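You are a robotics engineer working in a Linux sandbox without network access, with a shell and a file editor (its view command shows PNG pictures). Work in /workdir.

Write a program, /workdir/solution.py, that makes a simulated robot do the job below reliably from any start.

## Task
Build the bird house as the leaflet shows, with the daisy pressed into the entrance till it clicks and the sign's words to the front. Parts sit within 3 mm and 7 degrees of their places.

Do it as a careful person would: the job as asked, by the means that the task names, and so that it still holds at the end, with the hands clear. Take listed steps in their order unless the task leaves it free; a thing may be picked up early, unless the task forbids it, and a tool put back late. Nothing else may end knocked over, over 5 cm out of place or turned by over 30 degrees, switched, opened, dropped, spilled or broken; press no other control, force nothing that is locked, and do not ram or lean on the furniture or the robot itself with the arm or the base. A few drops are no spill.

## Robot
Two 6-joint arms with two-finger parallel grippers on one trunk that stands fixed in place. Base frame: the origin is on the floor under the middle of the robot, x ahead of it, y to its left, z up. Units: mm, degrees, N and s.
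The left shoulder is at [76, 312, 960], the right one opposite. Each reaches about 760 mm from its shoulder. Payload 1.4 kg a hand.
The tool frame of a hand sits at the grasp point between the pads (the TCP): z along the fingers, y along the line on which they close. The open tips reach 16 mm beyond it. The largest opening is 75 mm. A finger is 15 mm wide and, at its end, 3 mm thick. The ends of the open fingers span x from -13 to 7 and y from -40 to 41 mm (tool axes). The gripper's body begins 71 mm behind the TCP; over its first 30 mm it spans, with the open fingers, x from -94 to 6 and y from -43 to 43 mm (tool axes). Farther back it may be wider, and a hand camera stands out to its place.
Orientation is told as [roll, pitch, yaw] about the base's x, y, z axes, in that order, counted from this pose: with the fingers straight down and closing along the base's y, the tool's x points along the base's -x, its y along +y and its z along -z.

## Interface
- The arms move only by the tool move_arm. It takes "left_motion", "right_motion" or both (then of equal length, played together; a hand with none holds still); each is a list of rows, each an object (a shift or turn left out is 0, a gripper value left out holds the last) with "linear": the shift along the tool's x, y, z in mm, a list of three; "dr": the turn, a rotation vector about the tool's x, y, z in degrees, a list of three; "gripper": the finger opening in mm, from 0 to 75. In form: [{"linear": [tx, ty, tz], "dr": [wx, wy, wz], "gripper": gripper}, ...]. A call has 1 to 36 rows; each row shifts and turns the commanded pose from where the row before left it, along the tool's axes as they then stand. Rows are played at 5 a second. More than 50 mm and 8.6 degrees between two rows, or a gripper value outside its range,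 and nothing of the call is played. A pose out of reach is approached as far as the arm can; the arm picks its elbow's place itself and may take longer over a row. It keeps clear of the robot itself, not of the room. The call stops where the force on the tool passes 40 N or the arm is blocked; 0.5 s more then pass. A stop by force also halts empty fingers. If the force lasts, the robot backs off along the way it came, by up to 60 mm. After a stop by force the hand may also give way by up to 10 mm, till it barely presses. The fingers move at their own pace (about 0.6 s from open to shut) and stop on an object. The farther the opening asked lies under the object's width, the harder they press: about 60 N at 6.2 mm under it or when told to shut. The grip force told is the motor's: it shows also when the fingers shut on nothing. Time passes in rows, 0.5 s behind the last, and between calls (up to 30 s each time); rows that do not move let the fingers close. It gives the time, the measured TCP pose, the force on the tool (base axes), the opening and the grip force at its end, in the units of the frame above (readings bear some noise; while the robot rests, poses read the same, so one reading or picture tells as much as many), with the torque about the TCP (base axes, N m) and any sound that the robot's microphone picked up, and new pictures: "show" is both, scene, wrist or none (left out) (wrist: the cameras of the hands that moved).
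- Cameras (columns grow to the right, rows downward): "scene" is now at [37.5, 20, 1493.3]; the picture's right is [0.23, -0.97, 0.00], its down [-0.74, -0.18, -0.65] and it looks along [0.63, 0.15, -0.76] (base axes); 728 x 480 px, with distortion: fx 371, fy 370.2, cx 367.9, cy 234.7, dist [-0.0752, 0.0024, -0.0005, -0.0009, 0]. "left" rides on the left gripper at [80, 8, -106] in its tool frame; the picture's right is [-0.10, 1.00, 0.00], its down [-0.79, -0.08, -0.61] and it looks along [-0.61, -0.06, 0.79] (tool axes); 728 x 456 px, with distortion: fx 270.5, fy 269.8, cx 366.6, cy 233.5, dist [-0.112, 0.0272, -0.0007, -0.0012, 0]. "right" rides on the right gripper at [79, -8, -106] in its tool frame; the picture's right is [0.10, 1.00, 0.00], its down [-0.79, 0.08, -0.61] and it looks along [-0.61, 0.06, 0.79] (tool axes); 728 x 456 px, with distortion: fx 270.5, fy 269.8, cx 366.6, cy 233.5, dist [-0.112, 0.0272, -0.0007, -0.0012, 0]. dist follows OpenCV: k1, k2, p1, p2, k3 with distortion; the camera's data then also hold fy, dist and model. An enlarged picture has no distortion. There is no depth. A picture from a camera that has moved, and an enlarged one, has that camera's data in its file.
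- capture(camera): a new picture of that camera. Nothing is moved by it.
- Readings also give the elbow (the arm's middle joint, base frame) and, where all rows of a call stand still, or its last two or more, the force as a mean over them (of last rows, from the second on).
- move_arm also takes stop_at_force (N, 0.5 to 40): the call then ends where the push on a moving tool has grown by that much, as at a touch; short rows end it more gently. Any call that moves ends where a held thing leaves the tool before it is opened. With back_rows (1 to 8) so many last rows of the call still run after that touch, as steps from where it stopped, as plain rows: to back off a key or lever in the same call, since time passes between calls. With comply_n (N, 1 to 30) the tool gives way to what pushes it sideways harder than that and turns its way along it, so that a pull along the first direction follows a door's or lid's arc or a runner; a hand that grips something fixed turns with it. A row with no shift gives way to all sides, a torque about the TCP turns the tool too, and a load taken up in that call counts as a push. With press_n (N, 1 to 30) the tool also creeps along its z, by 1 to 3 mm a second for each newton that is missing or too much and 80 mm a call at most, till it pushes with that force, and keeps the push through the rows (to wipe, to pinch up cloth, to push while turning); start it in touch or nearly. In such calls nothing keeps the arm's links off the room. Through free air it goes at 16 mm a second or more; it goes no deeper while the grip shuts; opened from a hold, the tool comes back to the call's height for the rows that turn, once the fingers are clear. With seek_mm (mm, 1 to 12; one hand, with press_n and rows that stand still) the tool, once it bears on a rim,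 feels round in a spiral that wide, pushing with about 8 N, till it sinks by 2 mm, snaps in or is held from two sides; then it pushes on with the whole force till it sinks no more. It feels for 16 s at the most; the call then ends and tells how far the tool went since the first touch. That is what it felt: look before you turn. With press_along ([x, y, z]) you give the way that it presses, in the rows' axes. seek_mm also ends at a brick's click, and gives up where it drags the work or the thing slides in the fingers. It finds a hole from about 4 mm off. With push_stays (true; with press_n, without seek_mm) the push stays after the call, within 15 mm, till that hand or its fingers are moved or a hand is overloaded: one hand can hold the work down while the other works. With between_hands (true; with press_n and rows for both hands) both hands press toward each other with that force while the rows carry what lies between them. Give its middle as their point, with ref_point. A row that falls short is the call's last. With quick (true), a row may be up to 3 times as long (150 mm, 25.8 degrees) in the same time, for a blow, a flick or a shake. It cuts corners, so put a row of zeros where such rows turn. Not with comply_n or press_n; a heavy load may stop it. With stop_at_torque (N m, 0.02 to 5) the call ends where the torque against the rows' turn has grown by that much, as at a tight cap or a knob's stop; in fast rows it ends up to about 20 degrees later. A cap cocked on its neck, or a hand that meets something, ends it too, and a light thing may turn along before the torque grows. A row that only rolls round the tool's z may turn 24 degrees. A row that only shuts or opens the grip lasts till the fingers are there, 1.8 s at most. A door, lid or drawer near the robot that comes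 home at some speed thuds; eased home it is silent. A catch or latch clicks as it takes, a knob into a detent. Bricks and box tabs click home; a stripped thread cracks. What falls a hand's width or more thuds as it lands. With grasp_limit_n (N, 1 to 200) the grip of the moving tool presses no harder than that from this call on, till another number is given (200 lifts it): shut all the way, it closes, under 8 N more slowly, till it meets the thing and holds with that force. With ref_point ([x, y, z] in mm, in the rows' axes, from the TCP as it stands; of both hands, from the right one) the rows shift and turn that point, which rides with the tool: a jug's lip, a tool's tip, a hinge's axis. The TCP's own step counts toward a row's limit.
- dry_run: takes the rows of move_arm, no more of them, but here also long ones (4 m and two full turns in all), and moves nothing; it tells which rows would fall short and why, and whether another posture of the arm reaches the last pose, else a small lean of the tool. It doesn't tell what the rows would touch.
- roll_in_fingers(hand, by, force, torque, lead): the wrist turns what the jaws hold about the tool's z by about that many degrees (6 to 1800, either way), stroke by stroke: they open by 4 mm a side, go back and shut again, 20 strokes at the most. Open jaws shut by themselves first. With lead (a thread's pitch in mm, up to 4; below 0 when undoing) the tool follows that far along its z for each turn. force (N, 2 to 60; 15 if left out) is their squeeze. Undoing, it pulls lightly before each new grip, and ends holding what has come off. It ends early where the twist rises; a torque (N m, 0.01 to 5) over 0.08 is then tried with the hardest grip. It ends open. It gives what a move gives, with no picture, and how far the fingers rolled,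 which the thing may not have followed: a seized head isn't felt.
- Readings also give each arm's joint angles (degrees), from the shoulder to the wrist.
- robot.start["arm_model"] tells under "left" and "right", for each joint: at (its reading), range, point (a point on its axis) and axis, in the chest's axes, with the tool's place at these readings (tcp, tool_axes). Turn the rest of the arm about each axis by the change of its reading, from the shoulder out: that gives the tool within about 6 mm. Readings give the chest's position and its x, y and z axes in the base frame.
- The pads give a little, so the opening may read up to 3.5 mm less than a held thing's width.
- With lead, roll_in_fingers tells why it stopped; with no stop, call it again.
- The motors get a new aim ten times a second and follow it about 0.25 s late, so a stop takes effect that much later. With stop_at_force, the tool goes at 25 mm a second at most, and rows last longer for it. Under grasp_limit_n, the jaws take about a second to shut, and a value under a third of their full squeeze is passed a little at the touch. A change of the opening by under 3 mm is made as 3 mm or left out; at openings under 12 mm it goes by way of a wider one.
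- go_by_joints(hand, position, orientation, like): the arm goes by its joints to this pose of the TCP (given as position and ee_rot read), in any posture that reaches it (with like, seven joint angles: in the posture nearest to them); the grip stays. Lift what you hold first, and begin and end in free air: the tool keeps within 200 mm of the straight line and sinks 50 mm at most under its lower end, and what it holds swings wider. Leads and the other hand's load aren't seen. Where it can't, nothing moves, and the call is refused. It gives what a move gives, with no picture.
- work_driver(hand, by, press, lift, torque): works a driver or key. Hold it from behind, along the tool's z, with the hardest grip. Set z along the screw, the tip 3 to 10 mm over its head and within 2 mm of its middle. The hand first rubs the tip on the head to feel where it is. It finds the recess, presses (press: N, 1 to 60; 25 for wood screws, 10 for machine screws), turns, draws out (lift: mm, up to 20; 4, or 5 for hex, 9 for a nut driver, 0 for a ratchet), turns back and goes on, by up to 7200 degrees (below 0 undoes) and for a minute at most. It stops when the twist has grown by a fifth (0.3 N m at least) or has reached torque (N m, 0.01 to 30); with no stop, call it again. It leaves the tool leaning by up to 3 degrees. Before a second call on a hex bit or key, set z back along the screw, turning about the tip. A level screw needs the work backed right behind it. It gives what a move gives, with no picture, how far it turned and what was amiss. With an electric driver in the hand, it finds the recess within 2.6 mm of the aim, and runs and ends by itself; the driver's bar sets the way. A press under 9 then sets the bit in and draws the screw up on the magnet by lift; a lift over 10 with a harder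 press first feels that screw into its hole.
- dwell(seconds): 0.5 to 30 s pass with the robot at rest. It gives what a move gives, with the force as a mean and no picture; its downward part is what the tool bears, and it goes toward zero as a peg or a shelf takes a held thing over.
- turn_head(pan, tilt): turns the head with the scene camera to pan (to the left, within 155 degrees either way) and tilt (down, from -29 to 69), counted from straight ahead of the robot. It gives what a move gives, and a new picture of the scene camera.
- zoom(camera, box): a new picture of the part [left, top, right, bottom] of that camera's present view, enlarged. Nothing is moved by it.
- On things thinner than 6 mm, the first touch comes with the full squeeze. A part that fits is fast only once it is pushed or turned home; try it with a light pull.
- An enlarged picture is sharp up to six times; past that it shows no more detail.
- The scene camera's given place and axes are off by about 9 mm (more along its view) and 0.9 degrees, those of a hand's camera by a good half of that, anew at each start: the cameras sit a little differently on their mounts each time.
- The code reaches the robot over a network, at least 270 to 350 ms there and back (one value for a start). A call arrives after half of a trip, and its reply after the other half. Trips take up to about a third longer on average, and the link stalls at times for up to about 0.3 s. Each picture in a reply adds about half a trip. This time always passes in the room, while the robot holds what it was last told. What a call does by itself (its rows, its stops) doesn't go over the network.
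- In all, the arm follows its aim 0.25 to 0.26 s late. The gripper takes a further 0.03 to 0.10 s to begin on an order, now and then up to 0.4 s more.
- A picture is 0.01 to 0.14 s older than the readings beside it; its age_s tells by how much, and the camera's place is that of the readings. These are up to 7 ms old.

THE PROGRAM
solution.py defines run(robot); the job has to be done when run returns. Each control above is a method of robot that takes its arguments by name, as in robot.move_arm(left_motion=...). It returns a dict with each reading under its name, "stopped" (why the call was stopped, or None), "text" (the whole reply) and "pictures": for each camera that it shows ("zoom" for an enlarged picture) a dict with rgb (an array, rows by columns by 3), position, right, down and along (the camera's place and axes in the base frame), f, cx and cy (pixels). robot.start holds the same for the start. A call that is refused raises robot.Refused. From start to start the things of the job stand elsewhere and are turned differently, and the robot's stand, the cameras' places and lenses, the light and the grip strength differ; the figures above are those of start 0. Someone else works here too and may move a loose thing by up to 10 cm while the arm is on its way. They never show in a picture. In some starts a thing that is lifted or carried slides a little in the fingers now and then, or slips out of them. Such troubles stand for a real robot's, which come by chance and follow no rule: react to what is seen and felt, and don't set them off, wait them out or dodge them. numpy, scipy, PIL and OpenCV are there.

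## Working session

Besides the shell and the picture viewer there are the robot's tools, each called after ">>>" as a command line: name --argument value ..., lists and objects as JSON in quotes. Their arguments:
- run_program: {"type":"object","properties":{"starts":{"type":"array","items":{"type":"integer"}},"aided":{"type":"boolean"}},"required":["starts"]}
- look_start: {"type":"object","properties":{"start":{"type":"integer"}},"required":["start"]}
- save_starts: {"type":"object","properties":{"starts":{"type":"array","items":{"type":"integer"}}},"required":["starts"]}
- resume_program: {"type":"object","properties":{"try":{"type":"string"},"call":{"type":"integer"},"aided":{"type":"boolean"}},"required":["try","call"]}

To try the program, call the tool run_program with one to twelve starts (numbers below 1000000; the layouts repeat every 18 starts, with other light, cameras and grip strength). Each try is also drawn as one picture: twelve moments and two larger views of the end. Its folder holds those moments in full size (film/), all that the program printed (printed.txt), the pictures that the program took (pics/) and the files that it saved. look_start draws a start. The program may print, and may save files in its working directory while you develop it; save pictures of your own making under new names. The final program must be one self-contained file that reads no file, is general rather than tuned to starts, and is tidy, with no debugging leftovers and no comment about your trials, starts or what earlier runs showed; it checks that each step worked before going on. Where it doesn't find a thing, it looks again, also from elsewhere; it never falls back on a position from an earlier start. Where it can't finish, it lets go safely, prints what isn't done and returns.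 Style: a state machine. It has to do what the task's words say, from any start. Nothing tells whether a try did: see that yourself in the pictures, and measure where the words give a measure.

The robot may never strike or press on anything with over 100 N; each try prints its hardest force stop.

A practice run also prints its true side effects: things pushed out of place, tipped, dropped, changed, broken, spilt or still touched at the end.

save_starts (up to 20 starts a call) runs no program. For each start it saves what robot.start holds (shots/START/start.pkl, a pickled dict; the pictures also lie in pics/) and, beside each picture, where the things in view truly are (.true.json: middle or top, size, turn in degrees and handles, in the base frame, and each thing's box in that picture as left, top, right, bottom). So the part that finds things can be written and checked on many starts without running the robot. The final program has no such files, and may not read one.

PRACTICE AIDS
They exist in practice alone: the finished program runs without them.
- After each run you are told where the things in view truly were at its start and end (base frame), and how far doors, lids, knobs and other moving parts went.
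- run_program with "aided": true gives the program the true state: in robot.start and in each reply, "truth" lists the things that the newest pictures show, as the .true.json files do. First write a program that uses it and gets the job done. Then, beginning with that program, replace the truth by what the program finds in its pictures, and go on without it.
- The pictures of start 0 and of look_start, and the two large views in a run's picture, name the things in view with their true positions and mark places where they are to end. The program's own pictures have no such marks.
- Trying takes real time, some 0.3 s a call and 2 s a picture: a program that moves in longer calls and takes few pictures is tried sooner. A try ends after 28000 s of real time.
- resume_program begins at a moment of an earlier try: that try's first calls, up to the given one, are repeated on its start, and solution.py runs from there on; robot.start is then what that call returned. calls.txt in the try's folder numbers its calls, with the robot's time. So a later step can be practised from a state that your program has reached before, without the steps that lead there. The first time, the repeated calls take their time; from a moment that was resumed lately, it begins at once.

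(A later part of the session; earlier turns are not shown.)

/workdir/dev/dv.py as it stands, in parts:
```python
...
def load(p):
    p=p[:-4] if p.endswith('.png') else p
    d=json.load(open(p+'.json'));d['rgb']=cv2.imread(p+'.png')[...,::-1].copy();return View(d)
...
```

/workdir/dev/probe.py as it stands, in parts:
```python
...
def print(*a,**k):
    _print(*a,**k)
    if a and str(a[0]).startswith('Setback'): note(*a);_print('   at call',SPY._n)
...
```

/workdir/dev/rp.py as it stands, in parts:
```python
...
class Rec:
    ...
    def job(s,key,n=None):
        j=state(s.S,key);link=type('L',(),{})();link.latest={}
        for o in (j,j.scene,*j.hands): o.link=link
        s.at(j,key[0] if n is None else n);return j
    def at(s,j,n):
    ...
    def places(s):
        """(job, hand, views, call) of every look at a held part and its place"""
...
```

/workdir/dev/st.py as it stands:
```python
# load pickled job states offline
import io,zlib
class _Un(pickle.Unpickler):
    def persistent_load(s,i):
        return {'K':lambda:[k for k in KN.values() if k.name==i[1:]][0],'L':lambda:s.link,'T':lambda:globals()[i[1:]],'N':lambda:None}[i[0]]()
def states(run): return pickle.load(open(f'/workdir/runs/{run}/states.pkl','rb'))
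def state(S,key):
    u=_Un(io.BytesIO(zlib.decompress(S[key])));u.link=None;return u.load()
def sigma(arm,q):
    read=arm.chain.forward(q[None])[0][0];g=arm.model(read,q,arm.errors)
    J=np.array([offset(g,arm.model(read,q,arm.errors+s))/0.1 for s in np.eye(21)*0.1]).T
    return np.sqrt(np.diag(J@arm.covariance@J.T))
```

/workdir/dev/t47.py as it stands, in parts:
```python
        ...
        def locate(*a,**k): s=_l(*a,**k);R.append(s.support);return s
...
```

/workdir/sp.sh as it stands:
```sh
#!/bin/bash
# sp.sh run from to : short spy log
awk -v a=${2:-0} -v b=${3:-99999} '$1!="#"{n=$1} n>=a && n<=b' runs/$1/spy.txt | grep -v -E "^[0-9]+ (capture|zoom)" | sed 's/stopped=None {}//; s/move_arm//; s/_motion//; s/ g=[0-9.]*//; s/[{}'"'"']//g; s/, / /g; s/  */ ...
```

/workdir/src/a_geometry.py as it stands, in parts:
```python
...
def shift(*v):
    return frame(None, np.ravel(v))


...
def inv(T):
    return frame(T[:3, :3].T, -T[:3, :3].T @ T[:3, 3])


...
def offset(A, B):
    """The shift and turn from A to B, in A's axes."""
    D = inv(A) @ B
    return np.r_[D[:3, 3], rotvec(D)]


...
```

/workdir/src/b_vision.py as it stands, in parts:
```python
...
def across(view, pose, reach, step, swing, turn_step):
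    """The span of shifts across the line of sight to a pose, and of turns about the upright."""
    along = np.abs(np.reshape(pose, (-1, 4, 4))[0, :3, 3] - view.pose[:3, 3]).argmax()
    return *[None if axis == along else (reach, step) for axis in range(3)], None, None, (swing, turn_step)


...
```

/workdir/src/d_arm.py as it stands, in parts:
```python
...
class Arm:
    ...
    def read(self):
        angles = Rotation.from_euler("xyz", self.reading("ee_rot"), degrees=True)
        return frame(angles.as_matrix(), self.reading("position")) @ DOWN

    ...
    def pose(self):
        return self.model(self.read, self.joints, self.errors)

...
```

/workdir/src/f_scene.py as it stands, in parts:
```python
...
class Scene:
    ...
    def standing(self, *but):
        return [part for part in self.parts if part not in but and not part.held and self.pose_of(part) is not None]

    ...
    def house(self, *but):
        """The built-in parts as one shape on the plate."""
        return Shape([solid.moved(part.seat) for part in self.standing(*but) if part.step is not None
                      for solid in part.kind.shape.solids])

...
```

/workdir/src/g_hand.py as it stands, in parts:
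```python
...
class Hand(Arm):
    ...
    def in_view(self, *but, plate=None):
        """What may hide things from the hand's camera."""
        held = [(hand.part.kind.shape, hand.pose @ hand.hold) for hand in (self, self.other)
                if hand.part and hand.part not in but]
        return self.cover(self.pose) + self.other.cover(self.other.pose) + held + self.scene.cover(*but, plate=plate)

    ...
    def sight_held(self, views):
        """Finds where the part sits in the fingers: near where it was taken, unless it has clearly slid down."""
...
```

View /workdir/dev/v.png

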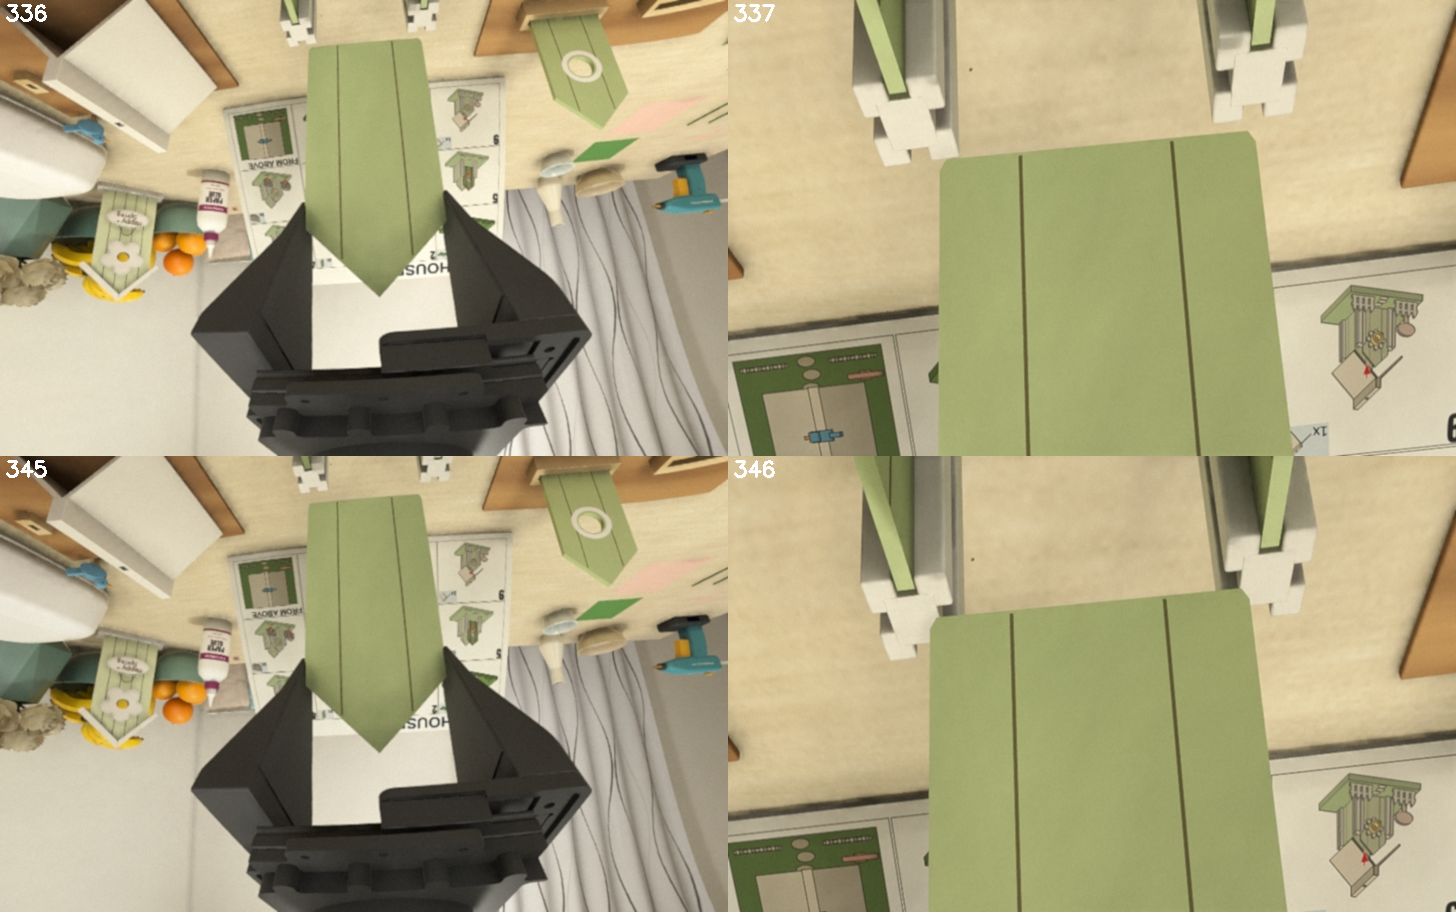

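```bash
cd /workdir && cat src/d_arm.py; awk '$1>=350 && $1<=365' runs/036_start133/vision.txt | cut -c1-200;  ./sp.sh 036_start133 349 365 220
```

```text
# ---------------------------------------------------------------- arms

JOINTS = [0, 1, 3, 4, 5, 6]
STIFFNESS = np.array([80, 80, 80, 15, 10, 10])  # N m per radian
FINEST = 5.0  # pixels per mm, beyond which no picture is enlarged
STAND_CORNER = np.array([142, 423, 894])
BODY_BALLS = np.array([(x, y, z, 11) for x in np.linspace(-87, -1, 6) for y in np.linspace(-36, 36, 5)
                       for z in (-68, -94)]
                      + [(-44, 0, -120, 50), (-44, 0, -160, 55), (90, 0, -118, 28), (60, 0, -122, 16),
                         (30, 0, -125, 16)])


def placed(balls, poses):
    """Balls (x, y, z, radius) at each of several poses."""
    poses = np.array(poses).reshape(-1, 4, 4)
    centres = balls[:, :3] @ poses[:, :3, :3].swapaxes(1, 2) + poses[:, None, :3, 3]
    return np.concatenate([centres, np.broadcast_to(balls[:, 3:], centres.shape[:2] + (1,))], 2)


def with_forearm(balls, tools, points):
    """A hand's balls and those of its forearm, for tool poses and the joints' points that go with them."""
    share = np.linspace(0, 1, 5)[:, None]
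    forearm = points[:, 2:3] * (1 - share) + points[:, 3:4] * share
    return np.concatenate([placed(balls, tools), np.concatenate([forearm, np.full((len(tools), 5, 1), 52)], 2)], 1)


class Chain:
    """The joints of one arm."""

    def __init__(self, model, chest):
        self.rest = np.array(model["at"])[JOINTS]
        self.range = np.array(model["range"])[JOINTS]
        self.points = np.array(model["point"])[JOINTS] + chest
        self.axes = unit(np.array(model["axis"])[JOINTS])
        self.tool = frame(Rotation.from_matrix(np.array(model["tool_axes"]).T).as_matrix(), model["tcp"] + chest)
        self.skews = np.array([np.cross(np.eye(3), axis) for axis in self.axes])
        self.squares = self.skews @ self.skews

    def forward(self, joints):
        """Tool poses, and the joints' points and axes, for rows of joint angles."""
        angles = np.radians(joints - self.rest)[..., None, None]
        turns = np.eye(3) + np.sin(angles) * self.skews + (1 - np.cos(angles)) * self.squares
        links = np.tile(np.eye(4), (len(joints), 6, 1, 1))
        links[..., :3, :3] = turns
        links[..., :3, 3] = self.points - np.einsum("njab,jb->nja", turns, self.points)
        for k in range(1, 6):
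            links[:, k] = links[:, k - 1] @ links[:, k]
        points = np.einsum("njab,jb->nja", links[..., :3, :3], self.points) + links[..., :3, 3]
        return links[:, 5] @ self.tool, points, np.einsum("njab,jb->nja", links[..., :3, :3], self.axes)

    def solve(self, poses):
        """Joint angles for tool poses, and how far each misses its pose."""
        poses = np.array(poses).reshape(-1, 4, 4)
        side = self.axes[0, 2]
        away = poses[:, :3, 3] - self.points[0]
        heading = np.degrees(np.arctan2(away[:, 1], away[:, 0]))
        twist = wrap(np.degrees(np.arctan2(-poses[:, 0, 1], poses[:, 1, 1])) - heading)
        joints = np.tile([0.0, 50.0, 75.0, 35.0, 90.0, 0.0], (len(poses), 1))
        joints[:, 0], joints[:, 5] = side * heading, -side * twist
        for _ in range(16):
            tools, points, axes = self.forward(joints)
            miss = np.c_[poses[:, :3, 3] - tools[:, :3, 3],
                         200 * Rotation.from_matrix(poses[:, :3, :3] @ tools[:, :3, :3].swapaxes(1, 2)).as_rotvec()]
            if norm(miss).max() < 0.05:
                break
            slopes = np.concatenate([np.cross(axes, tools[:, None, :3, 3] - points), 200 * axes], 2)
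            step = np.degrees(np.linalg.solve(slopes @ slopes.swapaxes(1, 2) + 40 * np.eye(6),
                                              slopes @ miss[..., None]))[..., 0]
            joints += step * np.minimum(1, 25 / (np.abs(step).max(1, keepdims=True) + 1e-9))
        return joints, norm(miss)

    def ends(self, joints):
        """The upper ends of the joints' ways; the wrist's comes earlier the farther the upper arm leans out."""
        return self.range[:, 1] - joints[..., 1:2].clip(0) * (0, 0, 0, 0.19, 0, 0)

    def room(self, joints):
        """What is left to the ends of the joints' ways, to the stretched arm and to the robot's own stand."""
        balls = with_forearm(BODY_BALLS, *self.forward(joints)[:2])
        to_stand = norm((np.abs(balls[..., :3]) - STAND_CORNER).clip(0)) - balls[..., 3] - 10
        return np.c_[joints - self.range[:, 0], self.ends(joints) - joints, (joints[:, 2] - 15) / 2, to_stand].min(1)

    def raised(self, joints, lift, fold=0):
        """A higher posture, and with fold one that is nearer to the shoulder."""
        joints = joints + (0, -lift - fold, fold, lift, 0, 0)
        return joints.clip(self.range[:, 0] + 5, self.ends(joints) - 5)


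SIDEWAYS = frame(np.array([Y, Z, X]).T)
FINGER_FACE = np.array([(0.6, 14.7), (2.55, 14.7), (7.7, -12.7), (22.15, -46.5), (0.6, -46.5)])
FINGER_MARKS = {side: Shape([], [mark(FINGER_FACE * (side, 1), 6.0, SIDEWAYS)], 1.0) for side in (-1, 1)}
FINGER_PROFILE = np.array([(-0.7, 17), (3.5, 17), (9, -12), (24.5, -47), (26, -62), (1, -62)])
FINGER_BLADE = np.array([(7, 17), (-7, 17), (-52, -33), (-88, -55), (-88, -62), (7, -62)])
FINGERS = {side: Shape([Prism(FINGER_PROFILE * (side, 1), -6, 7, SIDEWAYS), slab(FINGER_BLADE, 4, 1.5 * side)], (), 50)
           for side in (-1, 1)}
PALM = Shape([block(102, 90, -90, -59, -43)], (), 50)


def finger_rim(points):
    return (points[:, 2] > -45) & ((np.abs(points[:, 1]) > 1) | (points[:, 2] > 14.6))


class Arm:
    """One arm with its hand and camera. It learns where the hand truly is from what that camera sees.

    The unknowns are six joint offsets, six joint gains, a shift of the shoulder and a shift and turn of the tool.
    """

    SPREAD = np.r_[1.3, 1, 1, 3, 3, 3, [0.5] * 6, 12, 12, 4, [2.5] * 3, [0.4] * 3]
    NOISE = np.r_[[0.9] * 3, [0.18] * 3]

    def __init__(self, link, name):
        start = link.robot.start
        self.link, self.name, self.side = link, name, 1 if name == "left" else -1
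        self.chain = Chain(start["arm_model"][name], np.array(start["chest position"]))
        self.shoulder = self.chain.points[0]
        self.lens = View(start["pictures"][name])
        self.mount = inv(self.read) @ self.lens.pose
        self.errors, self.covariance = np.zeros(len(self.SPREAD)), np.diag(self.SPREAD ** 2)
        self.aim = self.read

    def reading(self, key):
        return self.link.latest[f"{self.name}_{key}"]

    @property
    def read(self):
        angles = Rotation.from_euler("xyz", self.reading("ee_rot"), degrees=True)
        return frame(angles.as_matrix(), self.reading("position")) @ DOWN

    @property
    def joints(self):
        return np.array(self.reading("joint angles"))[JOINTS]

    @property
    def gap(self):
        return self.reading("finger_gap")

    @property
    def force(self):
        return np.array(self.reading("force"))

    @property
    def pose(self):
        return self.model(self.read, self.joints, self.errors)

    @property
    def lag(self):
        """Where the aim lies, seen from the hand."""
        return inv(self.read) @ self.aim

    def bent(self, joints, errors):
        return joints + errors[:6] + errors[6:12] * (joints - (0, 40, 70, 50, 90, 0)) / 50

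    def model(self, read, joints, errors):
        plain, true = self.chain.forward(np.array([joints, self.bent(joints, errors)]))[0]
        return shift(errors[12:15]) @ true @ inv(plain) @ read @ nudge(errors[15:])

    def forward(self, joints):
        """True tool poses, and the joints' points and axes, for rows of joint readings."""
        tools, points, axes = self.chain.forward(self.bent(joints, self.errors))
        return shift(self.errors[12:15]) @ tools @ nudge(self.errors[15:]), points + self.errors[12:15], axes

    def solve(self, goals):
        """Joint readings for true poses, and for each the room that the arm has left there."""
        joints, miss = self.chain.solve(shift(-self.errors[12:15]) @ np.array(goals) @ inv(nudge(self.errors[15:])))
        joints = 2 * joints - self.bent(joints, self.errors)
        return joints, np.where(miss < 1, self.chain.room(joints), -20 - miss)

    def reads_for(self, goals):
        """The readings at which the hand is truly at the goals."""
        joints = self.solve(goals)[0]
        return [read @ inv(self.model(read, q, self.errors)) @ goal
                for goal, q, read in zip(goals, joints, self.chain.forward(joints)[0])]

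    def strain(self, force, point=None):
        """The lead of the aim at which the soft joints exert a force (through a point) and no twist."""
        joints = self.joints
        tools, points, axes = self.forward(joints[None])
        levers = ((tools[0, :3, 3] if point is None else point) - points[0]) / 1000
        bend = np.degrees(np.cross(axes[0], levers) @ force / STIFFNESS)
        here, there = self.chain.forward(np.array([joints, joints + bend]))[0]
        return inv(here) @ there

    def learn(self, pose, doubt=1.0):
        """Takes in that the hand has been seen at this pose; the doubt scales the noise of that sighting."""
        read, joints = self.read, self.joints
        for _ in range(2):
            guess = self.model(read, joints, self.errors)
            slopes = np.array([offset(guess, self.model(read, joints, self.errors + step)) / 0.1
                               for step in np.eye(len(self.errors)) * 0.1]).T
            spread = slopes @ self.covariance @ slopes.T + np.diag(2 * (doubt * self.NOISE) ** 2)
            gain = self.covariance @ slopes.T @ np.linalg.inv(spread)
            self.errors = self.errors + gain @ offset(guess, pose)
            self.covariance = self.covariance - gain @ slopes @ self.covariance
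        self.covariance += np.diag((0.02 * self.SPREAD) ** 2)

    def cover(self, pose=np.eye(4)):
        """What of the hand may hide things from its camera."""
        return [(FINGERS[s], pose @ shift(0, s * self.gap / 2, 0)) for s in (-1, 1)] + [(PALM, pose)]

    def sees(self, pose, points):
        """Which points lie in the camera's view while the hand is at a pose."""
        return self.lens.inside(self.lens.pixels(apply(inv(pose @ self.mount), points)), 14)

    def picture(self, points=None, margin=12):
        """A picture, placed in the tool's frame; enlarged so that it holds the points (in that frame) if given."""
        if points is None:
            view = self.link.capture(self.name)
        else:
            view = self.link.enlarge(self.name, self.lens, apply(inv(self.mount), points), margin)
        view.pose = self.mount
        return view

    def calibrate(self):
        """Finds where the camera sits on the hand, from the outline of the fingers at two openings."""
        items, given = [], self.mount
        for opening in (20, 75):
            self.grip(opening)
            view = self.picture([(6, y, z) for y in (-45, 45) for z in (16, -30)])
            items += [(view, FINGER_MARKS[s], lambda v, at=shift(0, s * self.gap / 2, 0):
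                       given @ inv(nudge(v)) @ inv(given) @ at, (), finger_rim) for s in (-1, 1)]
        fit = Fit(items, [5, 5, 8, 0.4, 0.4, 0.4])
        fit.search(grid((11, 0.6), (11, 0.6), (18, 1.5), None, None, None), 2.4).refine((12, 8, 5, 3, 2, 2))
        if fit.support > 0.5:
            self.mount = given @ nudge(fit.value)
        return fit.support > 0.5

    def rows(self, reads, speed):
        """Rows that take the aim through poses, starting and ending gently."""
        poses = [self.aim] + list(reads)
        lengths = [max(norm(d[:3]) / speed, norm(d[3:]) / min(7.5, speed / 3.5), 1e-6)
                   for d in map(offset, poses[:-1], poses[1:])]
        counts = np.maximum(1, np.ceil(lengths)).astype(int)
        steps = []
        for k, count in enumerate(counts):
            marks = list(np.arange(1, count + 1) / count)
            if k == 0 and lengths[k] > 0.9:
                marks.insert(0, 0.35 / count)
            if k == len(counts) - 1 and lengths[k] > 0.9:
                marks.insert(-1, 1 - 0.3 / count)
            steps += [between(poses[k], poses[k + 1], share) for share in marks]
        return steps

    def motion(self, steps):
        return [{"linear": d[:3].tolist(), "dr": d[3:].tolist()} for d in map(offset, [self.aim] + steps, steps)]

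    def play(self, steps, opening=None, **options):
        """Takes the aim through these poses, one to a row where it can. Tells whether nothing stopped it."""
        steps = [between(a, b, (k + 1) / count) for a, b in zip([self.aim] + steps, steps)
                 for count in [1 + int(max(norm(offset(a, b).reshape(2, 3)) / (48, 8.3)))] for k in range(count)]
        for first in range(0, len(steps), 36):
            part = steps[first:first + 36]
            rows = self.motion(part)
            if opening is not None:
                rows[0]["gripper"] = float(opening)
            reply = self.link.call("move_arm", **{f"{self.name}_motion": rows}, **options)
            cut = reply["stopped"] is not None or "out of reach" in reply["text"]
            self.aim = self.read if cut else part[-1]
            if cut:
                return False
        return True

    def grip(self, opening, **options):
        self.play([self.aim], opening, **options)

    def go(self, *goals, speed=30, lag=np.eye(4), **options):
        """Moves through true poses, allowing for a lag."""
        return self.play(self.rows([read @ lag for read in self.reads_for(goals)], speed), **options)

    def settle(self, goal, within=1.0):
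        """Corrects the aim until the hand is at the goal, but does not force it there. Gives what it misses by."""
        wanted, first = self.reads_for([goal])[0], self.aim
        for _ in range(5):
            miss = offset(self.read, wanted)
            aim = self.aim @ nudge(miss * (1.0 if norm(miss[:3]) > 3 else 0.75))
            if norm(miss.reshape(2, 3)).max() < within or norm((aim - first)[:3, 3]) > 9:
                break
            self.play(self.rows([aim], 10))
        return norm((self.read - wanted)[:3, 3])


class Link:
    """The line to the robot; it keeps the latest readings."""

    def __init__(self, robot):
        self.robot, self.latest = robot, dict(robot.start)

    def call(self, control, **arguments):
        try:
            reply = getattr(self.robot, control)(**arguments)
        except self.robot.Refused as refusal:
            raise Trouble(f"the robot refused a call ({refusal})") from refusal
        if "left_position" in reply:
            self.latest = reply
        return reply

    def capture(self, camera):
        return View(self.call("capture", camera=camera)["pictures"][camera])

    def enlarge(self, camera, lens, points, margin):
        """An enlarged picture that holds the points, which are given in the camera's axes."""
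        pixels = lens.pixels(points)
        size = np.array([lens.width, lens.height])
        low, high = (pixels.min(0) - margin).clip(0, size), (pixels.max(0) + margin).clip(0, size)
        finest = lens.focal[0] / max(np.median(points[:, 2]), 100) / FINEST
        half = size * max(((high - low) / size).max(), 1 / 6, finest) / 2
        if half[0] > 0.42 * size[0]:
            return self.capture(camera)
        middle = ((low + high) / 2).clip(half, size - half)
        box = [int(round(v)) for v in (*(middle - half), *(middle + half))]
        return View(self.call("zoom", camera=camera, box=box)["pictures"]["zoom"])
350 plate sup=0.98 n=163 d=[-0.01  0.    0.04 -0.   -0.    0.01] at=[444.2 -29.5 766. ] yaw=-90.2 up=1.00
350 left sup=0.85 n=403 d=[ 0.01  0.01  0.04  0.   -0.    0.01] at=[500.1 245.9 756. ] yaw=-89.0 up=1.00
350 right sup=0.78 n=157 d=[-0.01  0.    0.02  0.   -0.    0.  ] at=[ 505.8 -346.1  756. ] yaw=-89.9 up=1.00
351 post sup=0.96 n=111 d=[-0.45 -0.05 -0.09  0.    0.76  0.99] at=[424.3  12.8 765.4] yaw=-90.5 up=1.00
351 post sup=0.76 n=101 d=[-0.    0.29 -0.07 -0.18  0.23 -1.38] at=[508.2 -71.8 765.8] yaw=-1.2 up=1.00
351 post sup=0.77 n=109 d=[ 0.25 -0.08  0.11 -0.13 -0.39 -0.92] at=[508.3 -71.8 766.1] yaw=-1.2 up=1.00
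351 post sup=0.88 n=93 d=[-0.46 -0.07 -0.1  -0.18  0.59  0.  ] at=[508.3  12.4 765.3] yaw=-90.1 up=1.00
351 post sup=0.86 n=121 d=[-0.21 -0.18 -0.25 -0.22  0.02  1.62] at=[424.3 -71.5 765.7] yaw=1.5 up=1.00
351 side wall sup=0.98 n=22 d=[ 0.02  0.19  0.01  0.34 -0.1   0.08] at=[466.4 -71.4 766.2] yaw=-0.5 up=1.00
351 side wall sup=0.87 n=19 d=[-0.02 -0.08  0.01  0.38 -0.08 -0.87] at=[465.4  12.3 766.2] yaw=-0.3 up=1.00
355 plain gable sup=0.92 n=64 d=[ 1.46 -0.76  0.49 -0.39 -0.83 -0.65] at=[506.3 -32.  887.1] yaw=89.6 up=1.00
355 plain gable sup=0.92 n=64 d=[ 1.47 -0.75  0.5  -0.36 -0.83 -0.64] at=[506.3 -32.  887.2] yaw=89.6 up=1.00
355 plate sup=0.00 n=0 d=[0. 0. 0. 0. 0. 0.] at=[444.2 -29.5 766. ] yaw=-90.2 up=1.00
355 house sup=0.72 n=212 d=[-0.84  3.04 -2.45 -0.22  0.05  0.31] at=[447.3 -28.7 763.5] yaw=-89.9 up=1.00
355 post sup=0.75 n=108 d=[-0.11  0.03  0.09  0.07  0.09 -0.19] at=[511.2  13.3 762.8] yaw=-90.0 up=1.00
355 post sup=0.79 n=115 d=[-0.01 -0.05 -0.08 -0.06  0.05 -0.43] at=[511.5 -71.  763.1] yaw=0.1 up=1.00
359 plain gable sup=0.93 n=65 d=[ 1.47 -0.75  0.48 -0.41 -0.85 -0.68] at=[506.8 -28.4 870. ] yaw=89.8 up=1.00
359 plain gable sup=0.93 n=65 d=[ 1.46 -0.75  0.48 -0.39 -0.85 -0.68] at=[506.8 -28.4 870. ] yaw=89.8 up=1.00
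359 plate sup=0.00 n=0 d=[0. 0. 0. 0. 0. 0.] at=[445.9 -29.2 764.2] yaw=-90.1 up=1.00
359 house sup=0.63 n=223 d=[ 0.75  0.06  2.24 -0.02 -0.08  0.06] at=[445.9 -29.9 766.4] yaw=-90.0 up=1.00
359 house sup=0.73 n=109 d=[ 0.83 -1.09  3.29 -0.34  0.35  0.33] at=[444.8 -30.  767.5] yaw=-89.7 up=1.00
359 house sup=0.72 n=108 d=[-0.02  0.15 -0.17  0.    0.06  0.04] at=[444.9 -30.  767.3] yaw=-89.7 up=1.00
359 house sup=0.64 n=223 d=[-0.12  0.06  0.06  0.1   0.07  0.12] at=[444.9 -29.9 767.5] yaw=-89.6 up=1.00
359 post sup=0.72 n=104 d=[-0.25  0.01  0.04  0.02  0.15  0.  ] at=[509.9  12.2 765.7] yaw=-90.0 up=1.00
359 post sup=0.71 n=116 d=[-0.01 -0.13 -0.02 -0.1   0.01  0.04] at=[510.1 -72.5 766.1] yaw=0.1 up=1.00
364 plain gable sup=0.94 n=65 d=[ 1.46 -0.74  0.49 -0.4  -0.85 -0.66] at=[512.8 -30.6 869.7] yaw=89.8 up=1.00
364 plain gable sup=0.95 n=65 d=[ 1.46 -0.74  0.5  -0.37 -0.85 -0.65] at=[512.8 -30.6 869.7] yaw=89.8 up=1.00
364 plate sup=0.00 n=0 d=[0. 0. 0. 0. 0. 0.] at=[445.9 -29.9 766.4] yaw=-90.0 up=1.00
364 house sup=0.66 n=215 d=[-0.1  -0.59 -0.31  0.14  0.02  0.  ] at=[445.4 -29.8 766.1] yaw=-90.0 up=1.00
364 post sup=0.76 n=108 d=[-0.17  0.03  0.07  0.05  0.12 -0.04] at=[509.4  12.5 765.6] yaw=-90.1 up=1.00
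364 post sup=0.70 n=112 d=[ 0.02 -0.15  0.01 -0.11 -0.01 -0.15] at=[509.5 -72.5 766. ] yaw=-0.1 up=1.00
349 turn_head pan: 0 tilt: 52 t=671.2 p=[195.7 -525.1 1019.8] r=[0.0 -4.9 -55.0] f=[0.3 0.9 -1.0] gap=28.3 
# choose plain gable None
# steady plain gable 6 L71/0.0
# carry plain gable 6 L71/0.0
352 left: 36 t=681.2 p=[536.1 138.0 1011.2] r=[7.4 -31.5 5.2] f=[-4.7 2.5 -2.6] gap=69.7 
353 left: 8 t=683.7 p=[498.8 -26.4 1004.5] r=[4.2 -39.0 -3.4] f=[-2.3 3.7 -0.4] gap=69.7 
# mouth [[-3.5 5.1 24.3] [-3.5 5.3 24.0]] rot [0. 0.2 0.1] lag [1. 1.8 3.5]
# insert plain gable 6 L71/0.0
356 left: 1 t=686.3 p=[503.5 -23.9 1000.1] r=[4.3 -39.0 -3.3] f=[-4.7 4.3 -2.5] gap=69.7 
357 left: 4 t=688.2 p=[501.6 -23.3 986.6] r=[4.9 -38.5 -3.5] f=[1.5 -1.9 -0.4] gap=69.7 
# mouth [[1.2 3.0 3.8] [1.2 3.4 4.3]] rot [ 0.4 -0.5 0.3] lag [-3.3 1.8 1.8]
360 left: 4 t=692.9 p=[505.3 -23.3 998.8] r=[3.5 -39.7 -2.7] f=[2.5 -3.5 1.2] gap=69.7 
361 left: 4 t=694.6 p=[506.0 -22.6 989.6] r=[3.6 -39.7 -2.6] f=[0.7 -1.1 0.5] gap=69.7 
362 left: 2 t=695.9 p=[505.3 -23.6 985.8] r=[3.7 -39.6 -2.8] f=[4.8 -5.1 2.4] gap=69.7 
# mouth [[-1.1 -3.8 4.2] [-1.1 -3.6 3.6]] rot [-0.5 0.5 0.2] lag [0.1 1.7 3.5]
365 left: 4 t=699.2 p=[503.6 -22.5 995.8] r=[4.4 -39.1 -3.5] f=[-1.0 0.1 -0.8] gap=69.7 
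```

```bash
cd /workdir && cat > dev/t64.py <<'E'
exec(open('/workdir/dev/rp.py').read())
import time
for run,calls in (('036_start133',(337,346,355)),('035_start16',None),('036_start129',(684,))):
    R=Rec(run)
    if calls is None: calls=[n for n,v in R.notes.items() if any('plate or board' in x for x in v)]
    print(run,calls)
    for j,h,views,n in R.places():
        if n not in calls: continue
        sc=j.scene;pose=sc.bases['plate']
        try: h.sight_held(views)
        except Trouble as e: print(e)
        built=[p for p in sc.standing() if p.step is not None]
        hiding=h.in_view(*built,plate=pose);shape=sc.house()
        spread, span = (5, 5, 3, 0.7, 0.7, 2), across(views[0], pose, 12, 1, 4, 1)
        print(n,h.part.kind.name,[a is None for a in span],'eye',views[0].pose[:3,3].round(),pose[:3,3].round(1))
        for dz in (-8,-6,-4,-2,0,2,4,6):
            s=locate(views,shape,shift(dz*Z)@pose,spread,span,hiding);s0=locate(views[:1],shape,shift(dz*Z)@pose,spread,span,hiding)
            print('  ',dz,round(s.support,2),round(s.shown),offset(pose,s.pose).round(1),'|',round(s0.support,2),offset(pose,s0.pose).round(1))
E
python dev/t64.py
```

```text
036_start133 (337, 346, 355)
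337 plain gable [False, False, True, True, True, False] eye [ 376.  -26. 1041.] [444.2 -29.5 766. ]
   -8 0.46 208 [ 0.9  4.5 -3.9  0.  -0.4 -0.3] | 0.74 [ 0.4  4.2 -3.3  0.1 -0.   0. ]
   -6 0.46 208 [ 0.9  3.3 -2.3  0.1 -0.2 -0. ] | 0.76 [ 0.3  3.8 -2.9  0.1 -0.   0.1]
   -4 0.48 207 [ 0.9  3.  -2.  -0.  -0.1  0. ] | 0.79 [ 0.3  3.4 -2.5  0.  -0.   0.1]
   -2 0.47 208 [ 0.8  2.7 -1.7 -0.1 -0.1  0. ] | 0.8 [ 0.3  2.9 -2.  -0.1 -0.   0.1]
   0 0.47 207 [ 0.8  2.4 -1.4 -0.1 -0.1  0. ] | 0.79 [ 0.3  2.2 -1.1 -0.1 -0.   0.1]
   2 0.46 207 [ 0.6  1.7 -0.6 -0.2 -0.1  0.1] | 0.77 [ 0.3  1.7 -0.6 -0.2  0.   0.1]
   4 0.43 207 [ 0.5  1.1  0.4 -0.2  0.2  0.3] | 0.72 [ 0.2  1.3 -0.1 -0.3  0.1  0.2]
   6 0.36 203 [-0.5 -2.   4.4 -0.2 -0.3 -0.2] | 0.53 [-1.1 -2.2  4.8 -0.2  0.   0.2]
346 plain gable [False, False, True, True, True, False] eye [ 373.  -29. 1034.] [444.2 -29.5 766. ]
   -8 0.16 213 [-4.2 -2.7 -8.1  0.1 -0.1  1.8] | 0.2 [-4.7 -2.2 -9.2  0.  -0.1  1.5]
   -6 0.15 212 [-4.7 -4.2 -6.2  0.  -0.1  1.8] | 0.17 [-5.  -3.9 -6.9  0.  -0.1  1.6]
   -4 0.14 212 [-7.  -3.6 -4.9  0.1  0.   0.5] | 0.19 [-7.2 -4.  -5.2  0.   0.   0.2]
   -2 0.16 213 [-5.5 -3.  -3.3  0.  -0.1  1.3] | 0.22 [-4.9 -2.7 -3.7 -0.  -0.1  1.4]
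   0 0.16 216 [-4.8 -0.9 -0.8  0.   0.   1.6] | 0.15 [-5.6 -1.  -0.7  0.  -0.   1.1]
   2 0.15 223 [-3.9  1.   0.6  0.1 -0.1  0.7] | 0.15 [-4.2  0.   1.5 -0.  -0.   0.2]
   4 0.14 223 [-4.5 -0.9  3.5  0.1  0.   0.6] | 0.12 [-4.4 -0.9  3.9  0.   0.   1.4]
   6 0.13 221 [-5.  -1.2  4.7 -0.  -0.   1.6] | 0.12 [-4.7 -2.2  6.   0.1 -0.   1.4]
355 plain gable [False, False, True, True, True, False] eye [ 376.  -29. 1041.] [444.2 -29.5 766. ]
   -8 0.72 213 [-0.8  3.6 -3.   0.  -0.1  0.2] | 0.75 [-0.5  4.3 -3.9  0.1  0.   0.3]
   -6 0.72 213 [-0.8  3.5 -2.9 -0.  -0.   0.2] | 0.79 [-0.6  3.9 -3.4  0.1  0.   0.3]
   -4 0.72 213 [-0.8  3.3 -2.7 -0.1 -0.   0.3] | 0.78 [-0.6  3.4 -2.9  0.  -0.   0.3]
   -2 0.71 213 [-0.8  3.2 -2.6 -0.2  0.   0.3] | 0.76 [-0.7  2.7 -2.1 -0.1 -0.   0.3]
   0 0.72 212 [-0.8  3.  -2.5 -0.2  0.1  0.3] | 0.76 [-0.8  2.2 -1.5 -0.1  0.   0.3]
   2 0.72 212 [-0.8  2.9 -2.3 -0.3  0.1  0.3] | 0.75 [-0.8  1.8 -1.1 -0.2  0.   0.3]
   4 0.7 212 [-0.8  2.7 -2.1 -0.3  0.1  0.4] | 0.71 [-0.8  1.3 -0.5 -0.3  0.1  0.4]
   6 0.44 210 [-1.6 -1.3  3.  -0.4 -0.1  0.2] | 0.52 [-1.8 -2.1  4.2 -0.2 -0.   0.3]
035_start16 [376]
376 plain gable [False, False, True, True, True, False] eye [ 380.  -20. 1043.] [461.8 -23.2 766. ]
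   -8 0.42 246 [ 0.4  3.9 -3.2  0.2  0.3 -0.5] | 0.74 [ 1.   3.3 -2.5  0.2  0.  -0.7]
   -6 0.46 245 [ 0.7  2.2 -1.5  0.  -0.  -0.8] | 0.75 [ 0.9  2.8 -2.1  0.2  0.1 -0.7]
   -4 0.48 245 [ 0.6  1.6 -0.7 -0.  -0.1 -0.9] | 0.76 [ 0.9  2.4 -1.6  0.1  0.1 -0.6]
   -2 0.48 244 [ 0.6  1.3 -0.4 -0.1 -0.1 -0.9] | 0.77 [ 0.8  2.1 -1.2  0.   0.2 -0.6]
   0 0.47 244 [ 0.6  1.1 -0.1 -0.1 -0.  -0.8] | 0.77 [ 0.8  1.7 -0.8 -0.   0.2 -0.6]
   2 0.47 244 [ 0.6  0.9  0.  -0.2  0.  -0.8] | 0.76 [ 0.7  1.3 -0.4 -0.1  0.2 -0.5]
   4 0.47 244 [ 0.6  0.7  0.2 -0.1  0.1 -0.7] | 0.73 [ 0.7  1.  -0.  -0.1  0.2 -0.5]
   6 0.45 243 [ 0.7  0.1  0.8 -0.3 -0.1 -0.9] | 0.68 [ 0.6  0.4  0.6 -0.1  0.2 -0.6]
036_start129 (684,)
684 roof [False, False, True, True, True, False] eye [327.  21. 989.] [425.6  25.8 766. ]
   -8 0.56 89 [-1.   3.5 -5.4 -0.3 -0.1  0.3] | 0.54 [-1.   3.9 -5.4 -0.2  0.   0. ]
   -6 0.62 87 [ 0.   1.9 -3.5 -0.1 -0.2 -0.6] | 0.63 [-0.2  2.2 -3.7 -0.1 -0.1 -0.6]
   -4 0.31 73 [-1.4  6.3  0.1 -0.3 -0.   0.3] | 0.29 [-1.3  6.1  0.2 -0.3  0.1  0.3]
   -2 0.22 86 [ 1.4  6.6  0.1 -0.2 -0.1 -0.2] | 0.28 [ 1.3  7.2  0.6 -0.2 -0.   0.3]
   0 0.79 83 [ 1.3 -0.1  0.1 -0.2  0.   0.3] | 0.74 [ 1.2  0.2  0.1 -0.1  0.2  0.1]
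   2 0.32 58 [-1.4  5.3  3.2 -0.1 -0.2 -0.9] | 0.26 [-0.3  4.4  5.  -0.2 -0.1 -0.2]
   4 0.42 43 [-1.8  1.4  6.  -0.2 -0.   0. ] | 0.35 [-1.7  1.3  5.9 -0.2 -0.1  0.2]
   6 0.18 49 [-0.9  1.9  7.  -0.1  0.   0.3] | 0.28 [-0.2  2.4  7.  -0.1 -0.1  0.6]
```

```bash
cd /workdir && cat > dev/t65.py <<'E'
exec(open('/workdir/dev/rp.py').read())
R=Rec('036_start133')
key=[k for k in R.keys if k[1]=='carry' and k[0]>330][0]
j=R.job(key);h=j.hands[0]
for p in R.PL:
    if 333<p[0]<358: print(p[0],p[1],'aim',p[2][:3,3].round(1),'read',p[3][:3,3].round(1),'lag',offset(p[3],p[2]).round(1),p[4].round(1))
for n in (336,337,345,346,354,355):
    R.at(j,n);v=load(R.files[n]);print(n,offset(h.read@inv(h.read)@h.read@(inv(R.job(R.keys[0]).hands[0].read)@np.eye(4)) if 0 else h.read,v.pose).round(2))
E
python dev/t65.py; grep -n '^34[3-8] \|^33[5-9] ' runs/036_start133/spy.txt | cut -c1-400
```

```text
334 left aim [578.9 309.9 902.3] read [576.3 308.9 897.1] lag [-5.2  1.2 -2.6 -0.1 -0.9 -0.3] [ 0.  33.4 85.  25.2 92.9 -0.8]
335 left aim [ 500.2  -24.6 1001.8] read [ 499.4  -24.7 1005.3] lag [ 1.6 -0.2  3.2 -0.2 -0.5 -0.4] [ 42.3  55.   21.8  73.6 117.1  31.8]
339 left aim [ 195.  525. 1020.] read [ 196.   525.4 1021.6] lag [ 1.   0.6  1.6  0.6 -0.1 -0. ] [-58.2   3.8  90.5  80.7  90.3  -3.2]
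344 left aim [ 500.2  -24.5 1001.2] read [495.5 -26.1 994.4] lag [-7.7  2.3 -2.5  0.8 -1.7 -1.4] [ 42.5  56.5  20.8  75.1 116.9  32.9]
348 left aim [ 195.  525. 1020.] read [ 195.7  524.2 1004.3] lag [ -1.6   0.5 -15.6  -1.9   0.    0.6] [-59.7   3.1  95.2  76.8  87.6  -4. ]
353 left aim [ 500.2  -24.5 1001.3] read [ 498.8  -26.4 1004.5] lag [ 1.   1.8  3.5 -0.2 -0.2 -0.1] [ 42.2  53.7  24.4  72.1 116.8  33.1]
356 left aim [505.6 -21.7 997.6] read [ 503.5  -23.9 1000.1] lag [ 0.1  2.1  3.3 -0.4 -0.2 -0.2] [ 41.7  54.   25.1  71.1 116.7  32.7]
357 left aim [505.3 -21.5 987.3] read [501.6 -23.3 986.6] lag [-3.3  1.8  1.8  0.1 -0.7 -0.4] [ 41.8  50.9  33.9  66.  116.9  33. ]
336 [  79.48    7.79 -107.99  -28.5   -31.35   91.75]
337 [  79.94    7.84 -107.59  -28.46  -31.23   91.86]
345 [  75.54    7.41 -108.81  -28.87  -32.32   90.78]
346 [  76.71    7.38 -107.95  -28.73  -32.02   91.1 ]
354 [  78.5     7.99 -108.44  -28.46  -31.65   91.65]
355 [  78.5     7.99 -108.44  -28.45  -31.64   91.65]
453:335 move_arm {'left_motion': 25} t=629.5 p=[499.4, -24.7, 1005.3] r=[5.6, -39.0, -5.2] f=[-2.7, 2.4, -0.4] gap=69.7 g=53.2 stopped=None {}
454:336 capture {'camera': 'left'}
455:337 zoom {'camera': 'left', 'box': [244, 0, 482, 149]}
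459:338 move_arm {'left_motion': 36} t=639.8 p=[300.1, 516.1, 1029.1] r=[4.3, -9.8, 43.1] f=[0.3, -1.0, -0.1] gap=69.7 g=52.8 stopped=None {}
460:339 move_arm {'left_motion': 8} t=642.4 p=[196.0, 525.4, 1021.6] r=[0.6, -4.9, 55.0] f=[1.5, 0.6, 1.0] gap=69.7 g=53.3 stopped=None {}
467:343 move_arm {'left_motion': 36} t=654.1 p=[536.7, 135.7, 1010.8] r=[8.1, -31.9, 4.9] f=[-2.8, 1.5, -1.7] gap=69.7 g=52.9 stopped=None {}
468:344 move_arm {'left_motion': 8} t=656.5 p=[495.5, -26.1, 994.4] r=[6.1, -37.4, -4.9] f=[-2.3, 1.8, -0.5] gap=69.7 g=52.7 stopped=None {}
469:345 capture {'camera': 'left'}
470:346 zoom {'camera': 'left', 'box': [248, 0, 483, 147]}
474:347 move_arm {'left_motion': 36} t=667.5 p=[298.6, 515.8, 1013.5] r=[2.2, -9.6, 44.1] f=[1.8, 1.0, 0.8] gap=69.7 g=53.0 stopped=None {}
475:348 move_arm {'left_motion': 8} t=669.9 p=[195.7, 524.2, 1004.3] r=[-2.0, -5.0, 55.6] f=[1.0, 1.2, 0.4] gap=69.7 g=52.9 stopped=None {}
```

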